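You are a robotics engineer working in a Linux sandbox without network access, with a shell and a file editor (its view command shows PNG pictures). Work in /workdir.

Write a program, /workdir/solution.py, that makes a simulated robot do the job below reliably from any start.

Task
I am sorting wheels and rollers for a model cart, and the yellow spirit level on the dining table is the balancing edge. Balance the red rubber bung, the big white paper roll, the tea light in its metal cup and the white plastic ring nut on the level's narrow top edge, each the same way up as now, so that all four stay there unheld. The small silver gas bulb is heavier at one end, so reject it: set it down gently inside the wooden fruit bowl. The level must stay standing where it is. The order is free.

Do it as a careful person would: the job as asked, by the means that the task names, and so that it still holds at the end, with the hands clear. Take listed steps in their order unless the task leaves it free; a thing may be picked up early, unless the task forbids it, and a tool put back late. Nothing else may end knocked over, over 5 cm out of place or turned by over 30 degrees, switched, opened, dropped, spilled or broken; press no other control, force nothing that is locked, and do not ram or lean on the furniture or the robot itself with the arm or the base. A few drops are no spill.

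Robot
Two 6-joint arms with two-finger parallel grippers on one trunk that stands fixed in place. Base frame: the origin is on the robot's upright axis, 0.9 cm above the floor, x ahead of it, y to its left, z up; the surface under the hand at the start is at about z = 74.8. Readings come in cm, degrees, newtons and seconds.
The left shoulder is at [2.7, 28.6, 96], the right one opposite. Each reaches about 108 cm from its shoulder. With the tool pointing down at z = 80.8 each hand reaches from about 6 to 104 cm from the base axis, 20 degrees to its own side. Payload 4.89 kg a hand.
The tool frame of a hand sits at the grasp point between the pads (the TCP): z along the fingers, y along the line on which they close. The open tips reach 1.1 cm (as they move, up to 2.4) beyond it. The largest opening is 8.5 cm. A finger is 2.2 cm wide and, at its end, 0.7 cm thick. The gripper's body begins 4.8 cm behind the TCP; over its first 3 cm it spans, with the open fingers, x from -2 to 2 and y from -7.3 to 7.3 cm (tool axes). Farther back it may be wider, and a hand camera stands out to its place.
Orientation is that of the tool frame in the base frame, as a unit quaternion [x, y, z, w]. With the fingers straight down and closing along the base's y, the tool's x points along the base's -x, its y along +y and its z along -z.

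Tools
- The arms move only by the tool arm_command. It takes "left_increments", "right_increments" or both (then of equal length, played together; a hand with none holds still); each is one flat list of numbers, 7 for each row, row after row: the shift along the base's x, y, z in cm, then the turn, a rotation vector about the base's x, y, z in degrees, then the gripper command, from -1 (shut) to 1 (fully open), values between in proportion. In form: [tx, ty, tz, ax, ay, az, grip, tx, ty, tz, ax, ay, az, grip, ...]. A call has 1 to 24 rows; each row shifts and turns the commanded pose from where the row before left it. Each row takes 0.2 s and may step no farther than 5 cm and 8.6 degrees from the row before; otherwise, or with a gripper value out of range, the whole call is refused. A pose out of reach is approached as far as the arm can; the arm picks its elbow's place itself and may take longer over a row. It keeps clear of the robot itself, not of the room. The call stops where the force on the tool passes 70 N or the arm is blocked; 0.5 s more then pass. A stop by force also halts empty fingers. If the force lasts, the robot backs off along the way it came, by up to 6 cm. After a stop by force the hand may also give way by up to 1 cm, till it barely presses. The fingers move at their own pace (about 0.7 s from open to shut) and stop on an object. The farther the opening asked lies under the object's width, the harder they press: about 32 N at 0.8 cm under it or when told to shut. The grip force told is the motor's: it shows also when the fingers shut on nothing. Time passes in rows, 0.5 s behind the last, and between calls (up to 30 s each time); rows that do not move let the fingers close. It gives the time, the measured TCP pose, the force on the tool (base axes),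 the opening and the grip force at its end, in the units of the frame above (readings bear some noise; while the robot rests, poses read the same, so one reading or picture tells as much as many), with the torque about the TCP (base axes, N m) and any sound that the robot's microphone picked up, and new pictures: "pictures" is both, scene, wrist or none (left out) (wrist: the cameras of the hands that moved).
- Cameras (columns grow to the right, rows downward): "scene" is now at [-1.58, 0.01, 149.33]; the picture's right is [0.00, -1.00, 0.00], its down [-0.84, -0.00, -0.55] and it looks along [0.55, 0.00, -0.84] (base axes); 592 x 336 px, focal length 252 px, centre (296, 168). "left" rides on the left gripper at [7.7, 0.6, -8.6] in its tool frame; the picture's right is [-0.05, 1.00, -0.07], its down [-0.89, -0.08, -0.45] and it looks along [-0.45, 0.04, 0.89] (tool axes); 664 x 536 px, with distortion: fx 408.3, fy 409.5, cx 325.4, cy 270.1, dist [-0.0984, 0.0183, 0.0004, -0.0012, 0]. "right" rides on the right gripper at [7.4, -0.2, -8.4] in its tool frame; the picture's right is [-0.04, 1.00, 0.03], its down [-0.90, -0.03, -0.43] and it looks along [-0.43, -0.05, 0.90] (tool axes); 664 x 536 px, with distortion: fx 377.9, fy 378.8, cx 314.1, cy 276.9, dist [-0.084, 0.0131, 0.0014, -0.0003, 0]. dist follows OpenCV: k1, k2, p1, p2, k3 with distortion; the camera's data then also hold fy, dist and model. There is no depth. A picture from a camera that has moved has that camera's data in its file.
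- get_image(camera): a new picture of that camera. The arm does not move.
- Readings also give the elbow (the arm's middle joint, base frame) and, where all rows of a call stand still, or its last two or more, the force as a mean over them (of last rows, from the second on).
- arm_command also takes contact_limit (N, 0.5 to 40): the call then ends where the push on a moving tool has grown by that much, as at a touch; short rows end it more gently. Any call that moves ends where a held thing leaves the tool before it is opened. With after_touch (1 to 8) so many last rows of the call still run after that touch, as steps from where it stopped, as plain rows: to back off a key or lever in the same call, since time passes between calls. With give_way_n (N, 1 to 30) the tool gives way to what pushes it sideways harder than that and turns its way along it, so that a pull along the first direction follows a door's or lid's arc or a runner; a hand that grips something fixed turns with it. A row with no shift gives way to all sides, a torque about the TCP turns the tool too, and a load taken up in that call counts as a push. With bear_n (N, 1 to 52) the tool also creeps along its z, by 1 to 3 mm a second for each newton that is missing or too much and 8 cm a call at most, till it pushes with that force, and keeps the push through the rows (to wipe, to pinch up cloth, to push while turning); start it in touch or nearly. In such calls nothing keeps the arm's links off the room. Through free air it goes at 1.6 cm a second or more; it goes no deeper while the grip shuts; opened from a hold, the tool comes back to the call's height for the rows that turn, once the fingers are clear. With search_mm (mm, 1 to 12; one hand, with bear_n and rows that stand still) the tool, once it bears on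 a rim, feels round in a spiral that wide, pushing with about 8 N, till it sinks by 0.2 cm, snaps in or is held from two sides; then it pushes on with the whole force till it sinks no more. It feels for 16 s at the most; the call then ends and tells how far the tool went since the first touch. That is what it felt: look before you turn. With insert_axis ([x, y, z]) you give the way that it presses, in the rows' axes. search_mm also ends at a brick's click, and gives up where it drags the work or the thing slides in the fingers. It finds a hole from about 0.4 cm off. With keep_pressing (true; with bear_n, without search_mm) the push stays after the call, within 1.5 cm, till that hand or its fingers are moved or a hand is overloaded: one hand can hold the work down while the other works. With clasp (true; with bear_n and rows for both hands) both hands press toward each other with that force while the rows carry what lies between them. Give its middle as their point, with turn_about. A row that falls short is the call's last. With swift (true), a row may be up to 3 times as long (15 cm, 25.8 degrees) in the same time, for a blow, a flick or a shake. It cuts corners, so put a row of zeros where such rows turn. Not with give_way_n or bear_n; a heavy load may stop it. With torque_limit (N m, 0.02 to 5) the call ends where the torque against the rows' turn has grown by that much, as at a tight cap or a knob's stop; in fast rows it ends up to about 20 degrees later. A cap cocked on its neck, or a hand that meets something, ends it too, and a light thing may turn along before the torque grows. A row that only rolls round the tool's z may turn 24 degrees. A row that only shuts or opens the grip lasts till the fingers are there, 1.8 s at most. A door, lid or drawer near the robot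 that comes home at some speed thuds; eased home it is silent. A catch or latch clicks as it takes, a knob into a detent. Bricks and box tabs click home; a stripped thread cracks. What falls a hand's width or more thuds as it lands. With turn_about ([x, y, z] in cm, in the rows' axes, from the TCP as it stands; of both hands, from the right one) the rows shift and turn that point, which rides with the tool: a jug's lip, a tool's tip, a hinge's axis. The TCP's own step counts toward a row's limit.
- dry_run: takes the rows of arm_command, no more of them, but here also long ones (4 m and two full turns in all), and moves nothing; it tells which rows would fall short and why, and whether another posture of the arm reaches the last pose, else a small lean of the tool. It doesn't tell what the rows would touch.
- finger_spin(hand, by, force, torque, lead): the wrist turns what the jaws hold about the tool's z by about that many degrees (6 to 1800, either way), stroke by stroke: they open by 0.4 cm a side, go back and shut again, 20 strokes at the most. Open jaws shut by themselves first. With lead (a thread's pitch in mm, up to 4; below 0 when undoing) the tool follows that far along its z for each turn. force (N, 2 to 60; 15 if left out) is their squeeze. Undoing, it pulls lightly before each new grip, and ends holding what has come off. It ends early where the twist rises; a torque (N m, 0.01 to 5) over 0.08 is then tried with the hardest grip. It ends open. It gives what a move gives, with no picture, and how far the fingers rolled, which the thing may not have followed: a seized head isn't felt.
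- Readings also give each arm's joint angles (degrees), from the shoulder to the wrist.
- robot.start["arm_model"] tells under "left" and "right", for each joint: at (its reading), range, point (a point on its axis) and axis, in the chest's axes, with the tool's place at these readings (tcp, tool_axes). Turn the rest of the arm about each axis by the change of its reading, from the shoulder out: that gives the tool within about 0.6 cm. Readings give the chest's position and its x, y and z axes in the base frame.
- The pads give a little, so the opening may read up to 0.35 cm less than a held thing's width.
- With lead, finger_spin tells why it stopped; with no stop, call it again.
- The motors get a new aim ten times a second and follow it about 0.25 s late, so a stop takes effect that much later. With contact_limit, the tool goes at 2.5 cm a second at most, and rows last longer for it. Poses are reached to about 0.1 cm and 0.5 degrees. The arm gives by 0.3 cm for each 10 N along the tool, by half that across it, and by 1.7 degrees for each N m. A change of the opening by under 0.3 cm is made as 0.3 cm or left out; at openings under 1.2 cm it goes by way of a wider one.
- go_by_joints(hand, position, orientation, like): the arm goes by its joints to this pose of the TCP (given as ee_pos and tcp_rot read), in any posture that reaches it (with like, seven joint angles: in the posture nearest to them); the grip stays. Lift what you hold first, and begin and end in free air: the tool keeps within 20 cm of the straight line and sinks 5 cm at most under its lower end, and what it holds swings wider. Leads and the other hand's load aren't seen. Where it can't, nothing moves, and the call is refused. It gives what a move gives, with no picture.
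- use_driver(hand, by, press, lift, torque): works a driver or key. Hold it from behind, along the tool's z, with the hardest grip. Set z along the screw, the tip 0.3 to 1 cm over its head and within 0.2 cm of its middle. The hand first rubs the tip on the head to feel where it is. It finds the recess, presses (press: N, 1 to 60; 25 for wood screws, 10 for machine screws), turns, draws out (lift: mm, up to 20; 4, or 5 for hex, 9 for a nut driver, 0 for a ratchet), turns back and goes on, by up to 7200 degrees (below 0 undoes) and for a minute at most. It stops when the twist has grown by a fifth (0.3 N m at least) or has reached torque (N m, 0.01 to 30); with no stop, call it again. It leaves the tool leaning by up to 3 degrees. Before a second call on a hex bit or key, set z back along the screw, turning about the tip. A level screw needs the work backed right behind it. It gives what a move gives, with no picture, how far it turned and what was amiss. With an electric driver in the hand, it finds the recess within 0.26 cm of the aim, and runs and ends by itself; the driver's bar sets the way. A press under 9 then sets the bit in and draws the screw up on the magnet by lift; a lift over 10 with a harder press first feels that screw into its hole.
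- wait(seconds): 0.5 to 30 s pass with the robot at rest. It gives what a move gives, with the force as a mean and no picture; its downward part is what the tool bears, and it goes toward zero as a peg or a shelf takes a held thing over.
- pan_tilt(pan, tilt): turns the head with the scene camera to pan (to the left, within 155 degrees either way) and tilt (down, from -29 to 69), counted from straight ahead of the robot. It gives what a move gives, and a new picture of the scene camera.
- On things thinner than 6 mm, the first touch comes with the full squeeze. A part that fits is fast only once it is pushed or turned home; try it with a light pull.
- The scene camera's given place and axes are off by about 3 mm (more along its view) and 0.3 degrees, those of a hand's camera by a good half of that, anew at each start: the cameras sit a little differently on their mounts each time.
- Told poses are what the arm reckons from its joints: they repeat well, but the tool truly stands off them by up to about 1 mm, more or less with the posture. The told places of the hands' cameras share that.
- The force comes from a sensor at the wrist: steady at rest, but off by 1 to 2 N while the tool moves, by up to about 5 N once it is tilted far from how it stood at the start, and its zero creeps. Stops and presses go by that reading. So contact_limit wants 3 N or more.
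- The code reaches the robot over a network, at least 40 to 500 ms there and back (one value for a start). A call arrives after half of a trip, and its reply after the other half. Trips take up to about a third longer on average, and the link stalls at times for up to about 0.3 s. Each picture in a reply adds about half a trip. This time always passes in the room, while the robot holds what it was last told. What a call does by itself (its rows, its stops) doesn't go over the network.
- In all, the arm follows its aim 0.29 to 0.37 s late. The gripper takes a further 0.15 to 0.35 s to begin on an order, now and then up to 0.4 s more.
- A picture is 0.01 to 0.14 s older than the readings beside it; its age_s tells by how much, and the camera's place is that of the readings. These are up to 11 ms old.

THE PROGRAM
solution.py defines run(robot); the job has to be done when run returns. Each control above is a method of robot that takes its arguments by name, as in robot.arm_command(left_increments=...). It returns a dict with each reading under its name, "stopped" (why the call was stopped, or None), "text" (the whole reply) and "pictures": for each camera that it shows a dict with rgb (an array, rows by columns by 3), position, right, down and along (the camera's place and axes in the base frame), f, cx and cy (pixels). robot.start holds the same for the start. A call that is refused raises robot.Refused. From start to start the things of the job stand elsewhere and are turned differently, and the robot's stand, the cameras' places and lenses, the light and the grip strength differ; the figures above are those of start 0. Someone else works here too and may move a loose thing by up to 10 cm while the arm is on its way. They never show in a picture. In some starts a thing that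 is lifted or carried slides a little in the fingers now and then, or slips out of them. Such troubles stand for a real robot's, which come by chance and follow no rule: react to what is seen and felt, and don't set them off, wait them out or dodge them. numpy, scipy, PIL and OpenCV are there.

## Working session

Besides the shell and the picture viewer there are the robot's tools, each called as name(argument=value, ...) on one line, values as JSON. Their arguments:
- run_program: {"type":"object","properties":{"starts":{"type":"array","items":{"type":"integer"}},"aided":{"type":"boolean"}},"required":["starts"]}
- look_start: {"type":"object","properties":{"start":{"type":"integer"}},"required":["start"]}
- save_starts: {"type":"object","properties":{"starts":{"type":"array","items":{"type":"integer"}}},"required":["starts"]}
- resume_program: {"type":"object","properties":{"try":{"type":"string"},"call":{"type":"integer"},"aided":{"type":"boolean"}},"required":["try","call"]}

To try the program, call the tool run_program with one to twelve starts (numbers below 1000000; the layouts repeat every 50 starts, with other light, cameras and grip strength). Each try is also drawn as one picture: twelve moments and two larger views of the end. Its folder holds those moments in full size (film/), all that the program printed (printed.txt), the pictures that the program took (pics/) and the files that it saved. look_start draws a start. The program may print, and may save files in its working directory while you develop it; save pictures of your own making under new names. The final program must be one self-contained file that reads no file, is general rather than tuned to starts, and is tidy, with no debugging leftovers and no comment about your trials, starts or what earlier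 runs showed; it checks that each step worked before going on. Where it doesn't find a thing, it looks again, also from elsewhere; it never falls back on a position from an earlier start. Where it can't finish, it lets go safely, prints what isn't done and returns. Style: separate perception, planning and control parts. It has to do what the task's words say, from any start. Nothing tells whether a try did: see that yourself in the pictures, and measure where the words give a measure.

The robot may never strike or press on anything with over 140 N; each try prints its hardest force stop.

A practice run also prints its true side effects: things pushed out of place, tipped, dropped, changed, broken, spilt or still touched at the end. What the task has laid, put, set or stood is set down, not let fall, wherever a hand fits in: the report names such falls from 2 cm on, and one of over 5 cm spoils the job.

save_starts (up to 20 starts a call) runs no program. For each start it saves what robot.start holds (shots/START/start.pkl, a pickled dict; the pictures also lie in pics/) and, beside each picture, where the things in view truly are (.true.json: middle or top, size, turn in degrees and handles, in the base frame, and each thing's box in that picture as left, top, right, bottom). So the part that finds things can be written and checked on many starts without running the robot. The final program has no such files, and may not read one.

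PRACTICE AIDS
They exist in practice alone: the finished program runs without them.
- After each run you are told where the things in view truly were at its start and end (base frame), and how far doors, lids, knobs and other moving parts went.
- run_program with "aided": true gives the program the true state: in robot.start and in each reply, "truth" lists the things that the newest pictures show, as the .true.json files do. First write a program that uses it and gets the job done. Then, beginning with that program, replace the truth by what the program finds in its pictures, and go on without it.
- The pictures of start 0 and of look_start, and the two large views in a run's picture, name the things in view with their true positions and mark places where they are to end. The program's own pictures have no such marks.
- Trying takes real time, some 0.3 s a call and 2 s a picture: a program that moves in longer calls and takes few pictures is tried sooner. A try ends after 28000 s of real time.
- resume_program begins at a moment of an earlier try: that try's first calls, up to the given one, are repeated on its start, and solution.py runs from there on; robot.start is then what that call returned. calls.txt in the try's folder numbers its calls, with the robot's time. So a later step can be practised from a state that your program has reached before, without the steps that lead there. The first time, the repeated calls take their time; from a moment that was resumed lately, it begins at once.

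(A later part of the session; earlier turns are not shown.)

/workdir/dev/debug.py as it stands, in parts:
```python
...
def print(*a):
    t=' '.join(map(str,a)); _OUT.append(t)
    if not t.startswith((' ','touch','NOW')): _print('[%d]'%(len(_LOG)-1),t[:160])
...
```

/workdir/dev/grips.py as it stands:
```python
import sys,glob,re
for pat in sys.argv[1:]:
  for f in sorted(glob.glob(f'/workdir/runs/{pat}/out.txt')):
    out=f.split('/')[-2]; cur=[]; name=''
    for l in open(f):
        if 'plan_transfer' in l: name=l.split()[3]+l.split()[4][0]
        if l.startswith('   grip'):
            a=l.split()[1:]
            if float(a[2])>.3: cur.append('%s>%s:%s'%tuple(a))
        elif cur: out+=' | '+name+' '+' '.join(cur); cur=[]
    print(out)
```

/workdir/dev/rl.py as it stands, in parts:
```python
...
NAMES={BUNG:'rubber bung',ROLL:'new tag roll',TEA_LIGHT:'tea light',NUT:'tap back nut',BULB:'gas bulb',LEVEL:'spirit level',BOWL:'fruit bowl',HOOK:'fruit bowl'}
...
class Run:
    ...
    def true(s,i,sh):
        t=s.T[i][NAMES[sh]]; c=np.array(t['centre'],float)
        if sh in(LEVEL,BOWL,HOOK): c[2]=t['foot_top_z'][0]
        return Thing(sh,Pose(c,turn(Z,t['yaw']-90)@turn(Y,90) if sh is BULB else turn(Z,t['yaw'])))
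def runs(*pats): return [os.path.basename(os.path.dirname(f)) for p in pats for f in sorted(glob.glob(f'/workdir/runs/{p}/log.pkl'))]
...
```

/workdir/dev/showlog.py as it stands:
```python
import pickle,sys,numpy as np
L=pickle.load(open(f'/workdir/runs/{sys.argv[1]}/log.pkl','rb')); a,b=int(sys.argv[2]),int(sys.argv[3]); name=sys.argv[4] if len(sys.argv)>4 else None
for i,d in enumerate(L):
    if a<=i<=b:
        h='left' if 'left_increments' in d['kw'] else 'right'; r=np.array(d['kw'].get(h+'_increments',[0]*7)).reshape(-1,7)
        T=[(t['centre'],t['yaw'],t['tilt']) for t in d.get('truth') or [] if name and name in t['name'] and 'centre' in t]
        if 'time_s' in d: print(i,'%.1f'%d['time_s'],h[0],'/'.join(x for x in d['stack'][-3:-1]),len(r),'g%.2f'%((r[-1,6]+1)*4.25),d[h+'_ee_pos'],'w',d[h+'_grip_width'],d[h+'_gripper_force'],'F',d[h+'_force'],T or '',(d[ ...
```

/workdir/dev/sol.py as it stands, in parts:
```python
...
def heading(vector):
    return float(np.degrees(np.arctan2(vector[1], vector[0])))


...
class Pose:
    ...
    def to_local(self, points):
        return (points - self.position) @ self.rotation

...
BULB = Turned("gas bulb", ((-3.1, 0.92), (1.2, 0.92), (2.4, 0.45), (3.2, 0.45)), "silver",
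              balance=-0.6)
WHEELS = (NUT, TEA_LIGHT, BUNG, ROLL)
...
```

```bash
cd /workdir/dev; python grips.py '011*' | sed 's/| [^l][^|]*//g' | cut -c1-200; cat > t_slide.py <<'E'
from rl import *
for n in runs(*sys.argv[1:]):
    R=Run(n); ref=None; out=[]
    for i,d in enumerate(R.L):
        h='left' if 'left_increments' in d['kw'] else 'right'
        if i and d[h+'_gripper_force']>1.5:
            tool=R.tool(i,h); sh=min((*WHEELS,BULB),key=lambda s:np.linalg.norm(R.true(i,s).position-tool.position)); p=tool.to_local(R.true(i,sh).position)
            tl=R.T[i][NAMES[sh]]['tilt']; yw=R.T[i][NAMES[sh]]['yaw']-heading(tool.rotation[:,1])
            if ref is not None and ref[0] is sh and 'grip' not in d['stack'] and (np.linalg.norm(p-ref[1])>.22 or abs(tl-ref[2])>3): out.append('%d %s %s %s tilt %d>%d yaw %d'%(i,sh.name,d['stack'][-3],(p-ref[1]).round(1),ref[2],tl,(yw-ref[3]+180)%360-180))
            ref=(sh,p,tl,yw)
        else: ref=None
    if out: print(n,out)
E
python t_slide.py '01[01]*'; for a in "011_start15 56 60 nut" "011_start12 57 60 nut" "011_start31 47 50 nut" "011_start27 37 39 bulb" "011_start9 95 98 roll" "011_start13 131 134 roll"; do python showlog.py $a | cut -c1-150; done
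```

```text
011_start10 | lightr 3.67>3.74:1.9 3.62>3.74:3.0 3.57>3.74:3.5 
011_start11 | lightl 3.72>3.77:1.4 3.67>3.77:0.8 3.62>3.72:3.0 3.57>3.72:5.8 
011_start12 | lightl 3.72>3.77:1.8 3.67>3.77:3.2 3.62>3.77:3.1 3.57>3.77:4.9 
011_start13 | lightl 3.72>3.74:0.6 3.62>3.74:3.0 3.37>3.33:0.5 3.27>3.33:2.8 3.22>3.33:4.1 
011_start15 | lightr 3.72>3.76:1.7 3.67>3.76:5.4 
011_start17 | lightr 3.72>3.76:0.7 3.67>3.76:2.8 3.62>3.76:2.7 3.57>3.76:4.2 
011_start26 | lightr 3.72>3.8:2.1 3.67>3.76:3.4 
011_start27 | lightr 3.67>3.77:0.9 3.62>3.77:2.5 3.57>3.77:3.6 
011_start31 | lightr 3.67>3.72:1.9 3.62>3.72:3.4 
011_start7 | lightr 3.72>3.75:1.6 3.67>3.75:3.7 
011_start8 | lightr 3.72>3.76:1.1 3.67>3.76:2.7 3.62>3.76:2.6 3.57>3.76:3.4 
011_start9 | lightl 3.72>3.72:0.7 3.67>3.72:0.9 3.62>3.72:4.2 
010_start2 ['40 gas bulb travel [-0.  -0.1 -0. ] tilt 18>22 yaw 0']
010_start3 ['38 gas bulb take [-0.1 -0.  -0.1] tilt 18>24 yaw -1']
010_start4 ['39 gas bulb travel [0.  0.  0.1] tilt 16>12 yaw 0']
011_start12 ['111 rubber bung travel [0.  0.1 0.3] tilt 0>0 yaw 2', '113 rubber bung work [-0.1 -0.   0.3] tilt 0>0 yaw 2', '128 paper roll take [ 0.  -0.   2.3] tilt 0>0 yaw 0']
011_start9 ['39 gas bulb travel [-0.  -0.  -0.1] tilt 18>10 yaw 0']
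56 120.4 r take/look 1 g3.50 [43.71, -40.39, 77.61] w 3.63 21.1 F [1.1, 0.0, 0.8] [([43.7, -40.3, 75.8], -75.0, 0)] 
57 122.5 r take/move 6 g3.50 [43.69, -40.39, 83.13] w 3.63 21.0 F [0.9, 0.4, -0.4] [([43.7, -40.3, 81.3], -75.0, 0)] 
58 123.5 r check_load/look 1 g3.50 [43.7, -40.39, 83.12] w 3.63 20.2 F [0.8, -0.3, -0.2] [([43.7, -40.3, 81.3], -75.0, 0)] 
59 126.4 r travel/move 19 g3.50 [62.78, -33.11, 84.37] w 3.53 0.1 F [0.8, -0.3, -0.4] [([56.5, -30.1, 75.7], 120.0, 180)] stopped in row 11 (right han
60 127.4 r work/look 1 g3.50 [62.78, -33.11, 84.38] w 3.53 0.2 F [0.8, 0.2, 0.1] [([56.5, -30.1, 75.7], 120.0, 180)] 
57 118.5 r take/move 6 g3.50 [44.82, -22.44, 84.12] w 3.77 17.8 F [0.0, 0.4, 0.6] [([44.8, -22.7, 82.4], 126.0, 0)] 
58 119.5 r check_load/look 1 g3.50 [44.83, -22.44, 84.11] w 3.77 18.2 F [0.1, 0.7, 0.9] [([44.8, -22.7, 82.4], 126.0, 0)] 
59 123.7 r travel/move 18 g3.50 [76.66, -19.46, 86.15] w 3.48 0.0 F [0.2, 1.5, -0.5] [([73.2, -19.9, 76.9], 147.0, 0)] stopped in row 17 (right hand):
60 124.7 r work/look 1 g3.50 [76.65, -19.47, 86.16] w 3.48 0.1 F [-0.3, 1.3, -0.3] [([73.2, -19.9, 76.9], 147.0, 0)] 
47 103.8 r take/move 6 g3.18 [60.74, -37.63, 83.61] w 3.61 17.2 F [-0.2, -0.5, -0.5] [([60.7, -37.7, 81.6], -52.0, 0)] 
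48 105.0 r check_load/look 1 g3.18 [60.74, -37.63, 83.62] w 3.61 17.3 F [-0.3, -0.4, -0.3] [([60.7, -37.7, 81.6], -52.0, 0)] 
49 107.4 r travel/move 11 g3.18 [62.98, -27.39, 85.71] w 3.17 0.0 F [0.3, 0.4, 0.3] [([62.3, -30.6, 76.1], -42.0, 0)] stopped in row 7 (right hand): t
50 108.6 r work/look 1 g3.18 [62.98, -27.39, 85.72] w 3.17 0.1 F [0.2, -0.3, 0.4] [([62.3, -30.6, 76.1], -42.0, 0)] 
37 69.1 r take/look 1 g1.58 [52.33, 20.51, 77.85] w 1.8 19.1 F [-0.7, 0.4, 0.3] [([52.8, 19.8, 76.1], 32.0, 18)] 
38 70.9 r take/move 6 g1.58 [52.29, 20.43, 83.32] w 1.61 0.1 F [-0.6, 0.2, -0.2] [([53.7, 19.5, 76.1], 24.0, 83)] stopped in row 6 (right hand): the h
39 71.8 r work/look 1 g1.58 [52.3, 20.44, 83.32] w 1.61 0.1 F [-0.7, 0.2, -0.3] [([53.8, 19.5, 76.1], 116.0, 90)] 
95 203.1 l take/move 6 g5.74 [46.36, 0.43, 84.17] w 5.92 23.2 F [-0.2, -0.1, -1.1] [([46.4, 0.5, 83.5], -99.0, 0)] 
96 204.1 l check_load/look 1 g5.74 [46.35, 0.43, 84.15] w 5.92 23.1 F [-0.2, -0.4, -1.2] [([46.4, 0.5, 83.5], -99.0, 0)] 
97 206.3 l travel/move 12 g5.74 [55.77, -6.09, 85.34] w 5.68 0.0 F [0.3, 0.3, 0.6] [([51.3, -2.8, 78.1], -100.0, 0)] stopped in row 7 (left hand): the
98 207.3 l work/look 1 g5.74 [55.77, -6.09, 85.35] w 5.68 0.0 F [0.2, 0.4, 0.5] [([51.3, -2.8, 78.1], -100.0, 0)] 
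131 252.9 l take/move 6 g5.74 [69.26, -15.73, 83.56] w 5.96 16.7 F [0.2, -0.1, -0.2] [([69.6, -15.5, 82.5], -136.0, 0)] 
132 253.9 l check_load/look 1 g5.74 [69.26, -15.73, 83.54] w 5.96 16.2 F [0.4, 0.1, -0.6] [([69.6, -15.5, 82.5], -136.0, 0)] 
133 256.7 l travel/move 19 g5.74 [69.7, 1.59, 84.98] w 5.81 0.0 F [0.4, -0.2, 0.2] [([69.7, -2.7, 77.0], -102.0, 0)] stopped in row 9 (left hand): the
134 257.7 l work/look 1 g5.74 [69.7, 1.59, 84.98] w 5.81 0.1 F [0.6, -0.4, 0.0] [([69.7, -2.7, 77.0], -102.0, 0)] 
```

```bash
cd /workdir/dev && ls -la && wc -l p*.py debug.py && cat p0_head.py p1_models.py
```

```text
total 224
drwxr-xr-x 3 agent agent  4096 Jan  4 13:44 .
drwxr-xr-x 7 agent agent  4096 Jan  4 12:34 ..
-rw-r--r-- 1 agent agent  1358 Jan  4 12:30 base_explore.py
-rw-r--r-- 1 agent agent   164 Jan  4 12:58 build.sh
drwxr-xr-x 2 agent agent  4096 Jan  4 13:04 cache
-rw-r--r-- 1 agent agent   433 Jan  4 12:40 chair.py
-rw-r--r-- 1 agent agent  2270 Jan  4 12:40 common.py
-rw-r--r-- 1 agent agent  3811 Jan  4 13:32 debug.py
-rw-r--r-- 1 agent agent  1537 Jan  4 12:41 fg.py
-rw-r--r-- 1 agent agent  1163 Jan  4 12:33 geo.py
-rw-r--r-- 1 agent agent   439 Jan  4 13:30 grips.py
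-rw-r--r-- 1 agent agent  1742 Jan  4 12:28 lay.py
-rw-r--r-- 1 agent agent   269 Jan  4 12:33 mont.py
-rw-r--r-- 1 agent agent  3331 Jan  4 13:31 p0_head.py
-rw-r--r-- 1 agent agent  8973 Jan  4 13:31 p1_models.py
-rw-r--r-- 1 agent agent  7493 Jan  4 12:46 p2_core.py
-rw-r--r-- 1 agent agent  9120 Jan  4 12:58 p3_find.py
-rw-r--r-- 1 agent agent    70 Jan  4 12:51 p4_scene.py
-rw-r--r-- 1 agent agent 14036 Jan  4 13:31 p5_plan.py
-rw-r--r-- 1 agent agent  9025 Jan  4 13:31 p6_control.py
-rw-r--r-- 1 agent agent  3155 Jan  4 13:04 rl.py
-rw-r--r-- 1 agent agent   714 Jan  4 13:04 showlog.py
-rw-r--r-- 1 agent agent 52048 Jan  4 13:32 sol.py
-rw-r--r-- 1 agent agent  1577 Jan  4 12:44 t_bowl.py
-rw-r--r-- 1 agent agent   441 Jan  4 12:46 t_bulbpics.py
-rw-r--r-- 1 agent agent  1503 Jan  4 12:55 t_diag.py
-rw-r--r-- 1 agent agent   914 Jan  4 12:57 t_diag2.py
-rw-r--r-- 1 agent agent  1060 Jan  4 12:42 t_height.py
-rw-r--r-- 1 agent agent  1560 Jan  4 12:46 t_id.py
-rw-r--r-- 1 agent agent   879 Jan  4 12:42 t_pad.py
-rw-r--r-- 1 agent agent  1577 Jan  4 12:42 t_pad2.py
-rw-r--r-- 1 agent agent  2559 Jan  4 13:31 t_plan.py
-rw-r--r-- 1 agent agent   805 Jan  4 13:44 t_slide.py
-rw-r--r-- 1 agent agent  2078 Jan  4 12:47 t_survey.py
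  100 p0_head.py
  211 p1_models.py
  162 p2_core.py
  201 p3_find.py
    6 p4_scene.py
  295 p5_plan.py
  202 p6_control.py
   60 debug.py
 1237 total
"""Balance four round things on a spirit level and lay a gas bulb into a fruit bowl.

Models      shapes of the things, in their own frames
Perception  fits the shapes' outlines to the edges in the pictures
Planning    arm kinematics, clearances, grasps, places and paths
Control     motions, and the job's steps with their checks

Lengths are in cm and angles in degrees; poses are in the base frame.
"""
from dataclasses import dataclass, replace
from functools import cached_property
from itertools import compress, product

import cv2
import numpy as np
from scipy import ndimage
from scipy.sparse.csgraph import dijkstra
from scipy.spatial import cKDTree
from scipy.spatial.transform import Rotation

X, Y, Z = np.eye(3)


# ======================================================================================
# Geometry
# ======================================================================================

def unit(vectors):
    return vectors / (np.linalg.norm(vectors, axis=-1, keepdims=True) + 1e-9)


def turn(axis, degrees):
    return Rotation.from_rotvec(np.asarray(axis) * degrees, degrees=True).as_matrix()


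def heading(vector):
    return float(np.degrees(np.arctan2(vector[1], vector[0])))


def flat_distance(a, b):
    return np.linalg.norm((np.asarray(a) - b)[..., :2], axis=-1)


def steps(span, step):
    """Evenly spaced values from -span to span, zero among them."""
    count = int(round(span / step))
    return np.arange(-count, count + 1) * step


def polyline(corners, spacing):
    """Evenly spread points on a chain of straight pieces, and the directions there."""
    points, directions = [], []
    corners = np.asarray(corners, float)
    for a, b in zip(corners, corners[1:]):
        count = max(1, int(round(np.linalg.norm(b - a) / spacing)))
        points.append(a + np.outer((np.arange(count) + 0.5) / count, b - a))
        directions.append(np.tile(unit(b - a), (count, 1)))
    return np.vstack(points), np.vstack(directions)


def circle(radius, height, spacing):
    """Points on a circle about the z axis, and the directions there."""
    angles = np.linspace(0, 2 * np.pi, int(2 * np.pi * radius / spacing) + 1, endpoint=False)
    outward = np.outer(np.cos(angles), X) + np.outer(np.sin(angles), Y)
    return radius * outward + height * Z, np.cross(Z, outward)


def joined(curves):
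    return tuple(np.vstack(part) for part in zip(*curves))


@dataclass(frozen=True, eq=False)
class Pose:
    position: np.ndarray
    rotation: np.ndarray

    def to_world(self, points):
        return points @ self.rotation.T + self.position

    def to_local(self, points):
        return (points - self.position) @ self.rotation

    def shifted(self, shift):
        return Pose(self.position + shift, self.rotation)

    def turned(self, rotation):
        return Pose(self.position, rotation @ self.rotation)

    def inverse(self):
        return Pose(-self.position @ self.rotation, self.rotation.T)

    def __matmul__(self, other):
        return Pose(self.to_world(other.position), self.rotation @ other.rotation)

    def way_to(self, other):
        """The shift and the rotation vector that lead to the other pose."""
        rotation = Rotation.from_matrix(other.rotation @ self.rotation.T)
        return other.position - self.position, rotation.as_rotvec(degrees=True)


# ======================================================================================
# Models
# ======================================================================================

@dataclass(frozen=True, eq=False)
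class Turned:
    """A body that is round about its z axis."""
    name: str
    profile: tuple              # (z, radius) from one end to the other
    colour: str
    core: float = 0.0           # radius of the hole or core that shows on the end faces
    balance: float = 0.0        # z of the centre of mass
    fragile: bool = False
    spacing: float = 0.15

    @property
    def radius(self):
        return max(radius for _, radius in self.profile)

    @property
    def length(self):
        return self.profile[-1][0] - self.profile[0][0]

    def outline(self, eye):
        """The edges that show from the eye, as points and directions."""
        toward = unit(eye * (1, 1, 0) + 1e-6 * X)
        aside, distance = np.cross(Z, toward), eye @ toward + 1e-6
        curves, horizons = [], []
        for (z0, r0), (z1, r1) in zip(self.profile, self.profile[1:]):
            cosine = (r0 + (r1 - r0) / (z1 - z0) * (eye[2] - z0)) / distance
            horizons.append(cosine)
            angles = [-np.arccos(cosine), np.arccos(cosine)] if abs(cosine) < 1 else []
            if self.colour == "silver" and r0 == r1 == self.radius:
                angles += [-0.65, -0.2, 0.2, 0.65]      # reflections streak along polished metal
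            for angle in angles:
                out = np.cos(angle) * toward + np.sin(angle) * aside
                curves.append(polyline([r0 * out + z0 * Z, r1 * out + z1 * Z], self.spacing))
        for end, facing in ((0, -1), (-1, 1)):
            z, radius = self.profile[end]
            points, directions = circle(radius, z, self.spacing)
            face_shows = facing * (eye[2] - z) > 0.2 * distance
            shown = face_shows | (points @ toward > radius * horizons[end])
            curves.append((points[shown], directions[shown]))
            if face_shows and self.core:
                curves.append(circle(self.core, z, self.spacing))
        return joined(curves)

    def patch(self, eye):
        """Points at which the body shows its own colour to the eye."""
        if abs(unit(eye)[2]) > 0.6 and self.length < 2 * self.radius:
            z, radius = self.profile[-1 if eye[2] > 0 else 0]
            return circle((radius + self.core) / 2, z, 0.3)[0]
        ends = [0.7 * z * Z + radius * unit(eye * (1, 1, 0))
                for z, radius in (self.profile[0], self.profile[-1])]
        return polyline(ends, 0.15)[0]

    @cached_property
    def surface(self):
        (z0, _), (z1, _) = self.profile[0], self.profile[-1]
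        section = polyline([(z0, 0), *self.profile, (z1, 0)], 0.4)[0]
        return np.vstack([circle(r, z, 0.4)[0] for z, r in [*section, *self.profile]])


class Level:
    """The spirit level: x along it, the origin in the middle of its foot."""
    name = "spirit level"
    half_length, half_width, height = 22.5, 1.1, 5.2
    cap, notch = 21.7, 2.4      # where the end caps begin, and where the vial's notch ends

    def outline(self, eye):
        w, h = self.half_width, self.height
        lines = [[(end * x, -w, h), (end * x, w, h)]
                 for end in (-1, 1) for x in (self.notch, self.cap)]
        for side, end in product((-1, 1), repeat=2):
            z = 0 if side * eye[1] > w else h
            lines.append([(end * self.notch, side * w, z), (end * self.cap, side * w, z)])
        return joined([polyline(line, 0.12 if i < 4 else 0.4) for i, line in enumerate(lines)])

    @cached_property
    def surface(self):
        w, h = self.half_width, self.height
        section = polyline([(0, -w, 0), (0, -w, h), (0, w, h), (0, w, 0)], 0.4)[0]
        return np.vstack([section + x * X for x in steps(self.half_length, 0.45)])


class Bowl:
    """The fruit bowl, the origin in the middle of its foot."""
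    name = "fruit bowl"
    floor, radius = 1.2, 13.6
    rims = ((10.35, 12.06), (10.05, 11.48))
    wall = ((0, 10.8), (2.5, 13.0), (5.2, 13.6), (7.8, 13.2), *rims,
            (5.2, 12.2), (2.8, 11.0), (1.2, 8.8))

    def outline(self, eye):
        return joined([circle(radius, z, 0.6) for z, radius in self.rims])

    @cached_property
    def surface(self):
        section = polyline(self.wall, 0.6)[0]
        return np.vstack([circle(r, z, 0.6)[0] for z, r in [*section, *self.wall]])


class Hook:
    """The bowl's wire banana hook, in the bowl's frame; it bows out along x."""
    name = "banana hook"
    thickness = 0.4
    curve = ((2.3, 1.2), (2.6, 2.5), (4.0, 4.0), (8.4, 8.8), (11.6, 19.5), (10.4, 29.0),
             (5.0, 35.3), (-1.5, 36.4), (-5.3, 34.0), (-5.9, 32.5), (-5.0, 30.8), (-2.5, 30.6),
             (1.0, 32.1))

    @cached_property
    def wire(self):
        return polyline([(x, 0, z) for x, z in self.curve], 0.5)

    def outline(self, eye):
        points, directions = self.wire
        aside = unit(np.cross(directions, eye - points)) * self.thickness / 2
        return joined([(points + aside, directions), (points - aside, directions)])

    @property
    def surface(self):
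        return self.wire[0]


@dataclass(frozen=True)
class Fingers:
    """The gripper's fingers at some opening, in the tool's frame."""
    opening: float

    @property
    def tip(self):
        """How far the tips reach beyond the TCP; they swing on links as they shut."""
        return float(np.sqrt(5.7 ** 2 - (self.opening / 2 - 0.6) ** 2) - 3.27)

    def outline(self, eye):
        lines = []
        tip, heel = self.tip, self.tip - 3.75
        for side in (-1, 1):
            inner, outer = side * self.opening / 2, side * (self.opening / 2 + 0.68)
            lines += [[(1.1, inner, tip - 0.45), (1.1, inner, heel), (1.1, outer, heel),
                       (1.1, outer, tip - 0.45)],
                      [(-1.05, inner, tip - 0.45), (-1.05, inner, heel), (1.1, inner, heel)],
                      [(-0.7, inner, tip - 0.04), (0.7, inner, tip - 0.04)],
                      [(1.0, inner, tip - 0.2), (1.0, outer, tip - 0.2)]]
        return joined([polyline(line, 0.1) for line in lines])

    def blocks(self):
        """Corners of convex blocks that together enclose what the hand's camera sees of it."""
        half, tip = self.opening / 2, self.tip
        pad = list(product((-1.2, 1.2), (half - 0.05, half + 0.9), (tip + 0.1, tip - 4)))
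        back = list(product((-1.0, 1.0), (half, half + 1.9), (tip - 0.7, tip - 4)))
        links = [*product((-2.0, 2.0), (half + 0.1, half + 3.5), (tip - 3.6,)),
                 *product((-2.0, 2.0), (0.5, 7.5), (-8.0,))]
        palm = list(product((-2.0, 2.0), (-2.0, 2.0), (-6.0, -8.0)))
        return [np.array(block) * (1, side, 1)
                for block in (pad, back, links, palm) for side in (-1, 1)]

    def spheres(self):
        """Rows of centre and radius of spheres that together enclose the whole hand."""
        half, tip = self.opening / 2, self.tip
        finger = np.array([*product((-0.6, 0.6), (half + 0.35,), (tip - 0.5,), (0.55,)),
                           *product((0,), (half + 0.8,), (tip - 1.6, tip - 2.6, tip - 3.6), (1.2,)),
                           (0, half + 1.2, tip - 5.8, 2.2), (0, 4.9 + half / 5, half / 2 - 7, 1.7),
                           (0, 1.7, -6.5, 2.3), (0, 3.3, -9.0, 2.3)])
        body = [(0, 0, z, 4.0) for z in np.arange(-12.5, -29, -2.7)]
        camera_and_plug = [(8.1, 0, -10, 2.6), (5, 0, -11, 2.0), (-4.5, 0, -10.5, 2.4)]
        return np.vstack([finger, finger * (1, -1, 1, 1), body, camera_and_plug])


BUNG = Turned("rubber bung", ((-1.4, 1.78), (1.4, 1.48)), "red")
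ROLL = Turned("paper roll", ((-2.25, 3.0), (2.25, 3.0)), "white", core=1.23, spacing=0.2)
TEA_LIGHT = Turned("tea light", ((-0.75, 1.86), (0.75, 1.82)), "white", fragile=True)
NUT = Turned("ring nut", ((-0.6, 1.88), (0.6, 1.88)), "white", core=1.17)
BULB = Turned("gas bulb", ((-3.1, 0.92), (1.2, 0.92), (2.4, 0.45), (3.2, 0.45)), "silver",
              balance=-0.6)
WHEELS = (NUT, TEA_LIGHT, BUNG, ROLL)
LEVEL, BOWL, HOOK = Level(), Bowl(), Hook()


@dataclass(frozen=True, eq=False)
class Thing:
    """A shape at a pose, and how well the pictures bear that out."""
    shape: object
    pose: Pose
    scale: float = 1.0
    score: float = 0.0

    @property
    def position(self):
        return self.pose.position

    @property
    def axis(self):
        return self.pose.rotation[:, 2]

    @property
    def lying(self):
        return abs(self.axis[2]) < 0.7

    @property
    def height(self):
        return 2 * self.shape.radius if self.lying else self.shape.length

    def outline(self, eye):
        points, directions = self.shape.outline(self.pose.to_local(eye) / self.scale)
        return self.pose.to_world(points * self.scale), directions @ self.pose.rotation.T

    def surface(self):
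        return self.pose.to_world(self.shape.surface * self.scale)
```

```bash
cd /workdir/dev && cat p2_core.py p3_find.py p4_scene.py
```

```text
# ======================================================================================
# Perception
# ======================================================================================

class View:
    """A white-balanced picture with its camera, and a mask of where it shows the room."""

    def __init__(self, camera, colour, free):
        self.eye = np.array(camera["position"], float)
        self.axes = np.array([camera[key] for key in ("right", "down", "along")], float)
        self.focal = float(camera["f"]), float(camera.get("fy", camera["f"]))
        self.centre = float(camera["cx"]) - 0.5, float(camera["cy"]) - 0.5
        self.distortion = [float(k) for k in camera.get("dist", [0] * 5)]
        self.colour, self.free = colour, free
        self._edges = {}

    @classmethod
    def of(cls, picture):
        rgb = cv2.GaussianBlur(np.asarray(picture["rgb"], np.float32), (0, 0), 1.0)
        darkest = rgb.min(axis=2)
        low, high = np.percentile(darkest, (80, 97))
        white = rgb[(darkest >= low) & (darkest <= high)].mean(axis=0)
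        free = np.zeros(darkest.shape, np.float32)
        free[3:-3, 3:-3] = 1
        return cls(picture, rgb / (white + 1e-3), free)

    def project(self, points):
        local = ((points - self.eye) @ self.axes.T).astype(np.float32)
        depth = np.maximum(local[..., 2], 0.5)
        x, y = local[..., 0] / depth, local[..., 1] / depth
        k1, k2, p1, p2, k3 = self.distortion
        r2 = np.minimum(x * x + y * y, 2.5)
        gain = 1 + r2 * (k1 + r2 * (k2 + r2 * k3)) + 2 * (p1 * y + p2 * x)
        return np.stack([(x * gain + p2 * r2) * self.focal[0] + self.centre[0],
                         (y * gain + p1 * r2) * self.focal[1] + self.centre[1]], axis=-1)

    def hide(self, points):
        """Leaves out the part of the picture that a convex body covers."""
        cv2.fillConvexPoly(self.free, cv2.convexHull(self.project(points)).astype(np.int32), 0)

    def resolution(self, point):
        """Pixels for each cm at a point."""
        return self.focal[0] / max((point - self.eye) @ self.axes[2], 1.0)

    def shows(self, points):
        """The share of the points that lie in the free part of the picture."""
        return float(sample(self.free, self.project(np.atleast_2d(points))).mean())

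    @cached_property
    def log_colour(self):
        return np.log(self.colour + 0.07)

    @cached_property
    def gradients(self):
        return gradients(self.log_colour)

    def edges(self, blur):
        """The picture's edge field, spread out by about so many pixels."""
        grade = max(0, int(round(2 * np.log2(max(blur, 0.1) / 0.5))))
        if grade not in self._edges:
            self._edges[grade] = (cv2.GaussianBlur(self.edges(0), (0, 0), 0.5 * 2 ** (grade / 2))
                                  if grade else edge_field(*self.gradients))
        return self._edges[grade]


class ClothView(View):
    """A view turned to look straight down, with the edges of the cloth's stripes taken out."""

    def __init__(self, view, table):
        axes = (turn(Z, table.weave) * (1, -1, -1)).T
        depth, focal, size = view.eye[2] - table.height, 360.0, 800
        aim = axes @ view.axes[2]
        cx, cy = size / 2 - focal * aim[:2] / max(aim[2], 0.7)
        camera = dict(zip(("right", "down", "along"), axes), position=view.eye,
                      f=focal, cx=cx, cy=cy)
        x, y = np.meshgrid(np.arange(size) + 0.5 - cx, np.arange(size) + 0.5 - cy)
        pixels = view.project(view.eye + np.dstack([x, y, focal + 0 * x]) @ axes * (depth / focal))
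        free = cv2.erode(sample(view.free, pixels), np.ones((3, 3), np.uint8))
        super().__init__(camera, sample(view.colour, pixels), free)
        self.stripe_length = int(min(16 * focal / depth, size / 2))

    @cached_property
    def gradients(self):
        remainders = []
        for axis, gradient in enumerate(gradients(self.log_colour)):
            strength = np.moveaxis(np.linalg.norm(gradient, axis=2), axis, -1)
            stripe = ndimage.median_filter(strength.ravel(), self.stripe_length)
            kept = np.maximum(1 - 1.5 * stripe.reshape(strength.shape) / (strength + 1e-6), 0)
            remainders.append(gradient * np.moveaxis(kept, -1, axis)[..., None])
        return remainders


def sample(image, pixels):
    """The image's values at the pixels, zero outside of it."""
    rows = pixels.reshape(-1, *pixels.shape[-2:]).astype(np.float32)
    values = cv2.remap(image, rows, None, cv2.INTER_LINEAR)
    return values.reshape(pixels.shape[:-1] + image.shape[2:])


def gradients(image):
    return cv2.Scharr(image, -1, 1, 0) / 32, cv2.Scharr(image, -1, 0, 1) / 32


def edge_field(gx, gy):
    """Edges as vectors of length 0 to 1 at twice the angle of their normals."""
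    field = np.dstack([(gx * gx - gy * gy).sum(axis=2), (2 * gx * gy).sum(axis=2)])
    crest = cv2.dilate(np.hypot(field[..., 0], field[..., 1]), np.ones((3, 3), np.uint8))
    return field / (crest + 0.03 ** 2)[..., None]


def edge_support(view, thing, shifts, slack):
    """How much of the thing's outline lies on edges, for each shift of the thing."""
    points, directions = thing.outline(view.eye)
    along = view.project(points + 0.05 * directions) - view.project(points)
    weights = np.linalg.norm(along, axis=1) / np.linalg.norm(along, axis=1).sum()
    dx, dy = unit(along).T
    pixels = view.project(points + shifts[:, None])
    field = sample(view.edges(slack * view.resolution(points.mean(axis=0))), pixels)
    agreement = field[..., 0] * (dy * dy - dx * dx) - field[..., 1] * (2 * dx * dy)
    free = sample(view.free, pixels)
    return (np.maximum(agreement, 0.3 * agreement) * free) @ weights / np.maximum(free @ weights, 0.6)


def fuse(scores):
    """The mean over the better views, as a thing may be hidden in some."""
    return np.sort(scores, axis=0)[-3:].mean(axis=0)


def support(views, thing, shifts=np.zeros((1, 3)), slack=0.0):
    return fuse([edge_support(view, thing, shifts, slack) for view in views])


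def best_match(views, guesses, span, step, axes=(X, Y)):
    """The best of the guesses, each shifted over a grid along the axes."""
    shifts = np.array(list(product(steps(span, step), repeat=len(axes)))) @ np.array(axes)
    scores = np.array([support(views, guess, shifts, step / 2) for guess in guesses])
    i, j = np.unravel_index(scores.argmax(), scores.shape)
    return replace(guesses[i], pose=guesses[i].pose.shifted(shifts[j]), score=float(scores[i, j]))


def turned_copies(thing, angles, axis=Z):
    return [replace(thing, pose=thing.pose.turned(turn(axis, angle))) for angle in angles]


def refine(views, thing, step, axes=(X, Y), turn_axis=None, resize=False):
    """Fits a thing in ever finer steps: its place, and its turn and size if asked."""
    while step > 0.02:
        thing = best_match(views, [thing], 2 * step, step, axes)
        guesses = []
        if turn_axis is not None or resize:
            change = steps(2 * step, step) / np.abs(thing.shape.surface).max()
        if turn_axis is not None:
            guesses += turned_copies(thing, np.degrees(change), turn_axis)
        if resize:
            guesses += [replace(thing, scale=float(scale))
                        for scale in np.unique(np.clip(thing.scale + change / 2, 0.92, 1.08))]
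        if guesses:
            thing = best_match(views, guesses, step, step, axes)
        step /= 2
    return replace(thing, score=float(support(views, thing)[0]))


def camera_error(picture, fingers):
    """How far a hand's camera sits off its told place, in tool axes, seen from its fingers."""
    views = [View.of(picture)]
    seen = refine(views, best_match(views, [fingers], 0.6, 0.15, (X, Y, Z)), 0.1, (X, Y, Z))
    return -fingers.pose.to_local(seen.position) if seen.score > 0.4 else np.zeros(3)


def hand_view(picture, fingers, error):
    """A hand camera's view with its place corrected and its own fingers left out."""
    view = View.of({**picture, "position": picture["position"] + fingers.pose.rotation @ error})
    for block in fingers.shape.blocks():
        view.hide(fingers.pose.to_world(block))
    return view


def nearest(views, points, count=5):
    """The views that show the points from closest by."""
    points = np.atleast_2d(points)
    showing = [view for view in views if view.shows(points) > 0.35]
    return sorted(showing, key=lambda view: np.linalg.norm(view.eye - points.mean(axis=0)))[:count]


def plane_grid(height, cell, angle=0.0):
    """A level grid of points over all that the arms can reach in front of the robot."""
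    x, y = np.meshgrid(steps(44, cell), steps(78, cell), indexing="ij")
    return Pose(np.array([60, 0, height]), turn(Z, angle)).to_world(np.dstack([x, y, 0 * x]))


def laid_flat(views, images, grid):
    """Each view's image on a grid, and where each view is free there."""
    pixels = [view.project(grid) for view in views]
    return (np.array([sample(image, at) for image, at in zip(images, pixels)]),
            np.array([sample(view.free, at) for view, at in zip(views, pixels)]))


@dataclass(frozen=True, eq=False)
class Table:
    height: float
    border: np.ndarray
    weave: float                # heading of the cloth's stripes

    def inset(self, point):
        """How far inside the table's border a point lies."""
        return cv2.pointPolygonTest(self.border, (float(point[0]), float(point[1])), True)


def find_table(views):
    """The table lies at the height at which the views agree on the cloth's pattern."""
    patterns = []
    for view in views:
        green = view.log_colour[..., 1]
        lit = cv2.erode(view.free * (view.colour[..., 0] > 0.35), np.ones((11, 11), np.uint8))
        patterns.append(np.clip(green - cv2.GaussianBlur(green, (0, 0), 3), -0.05, 0.05) * lit)

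    def agreement(height):
        flat = laid_flat(views, patterns, plane_grid(height, 0.6, 25))[0]
        return (flat.sum(axis=0) ** 2 - (flat ** 2).sum(axis=0)).sum()

    height = 75.0
    for span, step in ((5.0, 0.5), (0.4, 0.05)):
        height = max(height + steps(span, step), key=agreement)

    grid = plane_grid(height, 0.25)
    flat, _ = laid_flat(views, patterns, grid)
    gx, gy = gradients(cv2.GaussianBlur(flat.sum(axis=0), (0, 0), 1.0))
    weave = np.degrees(np.angle(((gy + 1j * gx) ** 4).sum())) / 4

    grid = plane_grid(height, 0.25, weave)
    flat, free = laid_flat(views, [view.colour[..., 0] for view in views], grid)
    seen = free.max(axis=0) > 0.99
    cloth = seen & (np.where(free > 0.99, flat, 1).min(axis=0) > 0.3)
    rows, columns = (longest_run(cloth.sum(axis) > 0.5 * seen.sum(axis)) for axis in (1, 0))
    corners = grid[np.ix_(rows, columns)].reshape(-1, 3)
    return Table(float(height), cv2.convexHull(corners[:, :2].astype(np.float32)), float(weave))


def longest_run(flags):
    """First and last index of the longest run of true flags; short gaps don't count."""
    runs, _ = ndimage.label(ndimage.binary_closing(flags, iterations=16) | flags)
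    longest = np.bincount(runs[runs > 0], minlength=1).argmax()
    return np.flatnonzero(runs == longest)[[0, -1]]


def warm_map(views, grid):
    """The share of the views that see yellow or wood at each point of a grid."""
    warm = [np.float32(view.log_colour[..., 1] - view.log_colour[..., 2] > 0.3) for view in views]
    flat, free = laid_flat(views, warm, grid)
    return (flat * free).sum(axis=0) / np.maximum(free.sum(axis=0), min(2, len(views)))


def best_spot(image, grid, inside, around):
    """Where a map is highest within one mask and lowest within another."""
    kernel = np.float32(inside / inside.sum() - around / around.sum())
    response = cv2.filter2D(image, -1, kernel, borderType=cv2.BORDER_CONSTANT)
    return response.max(), grid[np.unravel_index(response.argmax(), response.shape)]


def find_level(views, table):
    grid = plane_grid(table.height + LEVEL.height / 2, 0.5)
    warm = warm_map(views, grid)
    x, y = np.meshgrid(steps(28, 0.5), steps(28, 0.5), indexing="ij")
    spots = []
    for angle in range(0, 180, 3):
        along, across, _ = np.abs(np.dstack([x, y, 0 * x]) @ turn(Z, angle)).transpose(2, 0, 1)
        bar = (along < LEVEL.cap) & (across < LEVEL.half_width)
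        flanks = (along < 27) & (across < 5.5) & ((across > 3) | (along > LEVEL.half_length))
        spots.append((*best_spot(warm, grid, bar, flanks), angle))
    contrast, spot, angle = max(spots, key=lambda entry: entry[0])
    level = Thing(LEVEL, Pose(spot - LEVEL.height / 2 * Z, turn(Z, angle)))
    views = nearest(views, level.surface())
    if contrast < 0.35 or not views:
        return None
    level = best_match(views, turned_copies(level, steps(3, 0.75)), 2.0, 0.25)
    level = refine(views, level, 0.15, turn_axis=Z, resize=True)
    return level if level.score > 0.45 else None


def find_bowl(views, table):
    grid = plane_grid(table.height + 7, 0.5)
    radius = np.hypot(*np.meshgrid(steps(18, 0.5), steps(18, 0.5)))
    contrast, spot = best_spot(warm_map(views, grid), grid, (radius > 8) & (radius < 13),
                               (radius > 14) & (radius < 18))
    bowl = Thing(BOWL, Pose(spot - 7 * Z, np.eye(3)))
    views = nearest(views, bowl.surface())
    if contrast < 0.35 or not views:
        return None
    bowl = best_match(views, [replace(bowl, scale=s) for s in 1 + steps(0.06, 0.02)], 3.0, 0.3)
    bowl = refine(views, bowl, 0.15, resize=True)
    return bowl if bowl.score > 0.25 else None


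def find_hook(views, bowl):
    """The hook is fixed in the bowl, so only its heading is open."""
    guesses = turned_copies(replace(bowl, shape=HOOK), np.arange(0, 360, 2.0))
    scores = [np.mean([edge_support(view, guess, np.zeros((1, 3)), 0.15) for view in views])
              for guess in guesses]
    return replace(guesses[int(np.argmax(scores))], score=float(max(scores)))


def busy_spots(views, table):
    """Places on the table with edges that the cloth's stripes don't explain, the busiest first."""
    grid = plane_grid(table.height + 1, 0.2, table.weave)
    maps = []
    for view in views:
        (flat,), (free,) = laid_flat([view], [view.log_colour], grid)
        odd = []
        for axis, gradient in enumerate(gradients(flat)):
            strength = np.moveaxis(np.linalg.norm(gradient, axis=2), axis, -1)
            stripe = ndimage.median_filter(strength.ravel(), 75).reshape(strength.shape)
            odd.append(np.moveaxis(np.maximum(strength - 2 * stripe, 0), -1, axis))
        odd = np.minimum(np.hypot(*odd) / 0.06, 1) * cv2.erode(free, np.ones((5, 5), np.uint8))
        maps.append(cv2.GaussianBlur(odd, (0, 0), 6.5))
    busy = fuse(maps)
    peaks = (busy == ndimage.maximum_filter(busy, 15)) & (busy > 0.2)
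    spots = grid[peaks][np.argsort(-busy[peaks])] - Z
    return [spot for spot in spots if table.inset(spot) > 0]


def resting(shape, spot, lying):
    """The shape as it may rest on a spot: on its foot, or on its side at any heading."""
    if not lying:
        return [Thing(shape, Pose(spot + shape.length / 2 * Z, np.eye(3)))]
    on_side = Thing(shape, Pose(spot + shape.radius * Z, turn(Y, 90)))
    return turned_copies(on_side, range(0, 360, 15))


def colour_of(views, thing):
    colours = []
    for view in views:
        patch = thing.pose.to_world(thing.shape.patch(thing.pose.to_local(view.eye)))
        colours.append(np.median(sample(view.colour, view.project(patch)), axis=0))
    return np.median(colours, axis=0)


def fit_thing(views, guesses, span):
    """The best fit of a small thing within the span around some guesses."""
    thing = best_match(views, guesses, span, 0.3)
    return refine(views, thing, 0.16, turn_axis=Z if thing.lying else None)


def track(views, thing, span):
    """A small thing found again near where it was, or None."""
    seen = fit_thing(views, turned_copies(thing, range(0, 360, 10) if thing.lying else [0]), span)
    return seen if seen.score > 0.35 else None


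def track_level(views, level):
    """The level's sideways place, made exact from close by, or None if it isn't there."""
    across = [level.pose.rotation[:, 1]]
    seen = refine(views, best_match(views, [level], 1.0, 0.1, across), 0.12, across, turn_axis=Z)
    return seen


def track_load(view, tool, load):
    """A held thing, which may have slid or swung between the pads, in the tool's frame."""
    axes = tool.rotation.T
    guesses = turned_copies(replace(load, pose=tool @ load.pose), steps(20, 5), axes[1])
    seen = best_match([view], guesses, 1.6, 0.2, axes[::2])
    return in_hand(refine([view], seen, 0.1, axes, turn_axis=axes[1]), tool)


@dataclass(eq=False)
class Scene:
    table: Table
    things: dict
```

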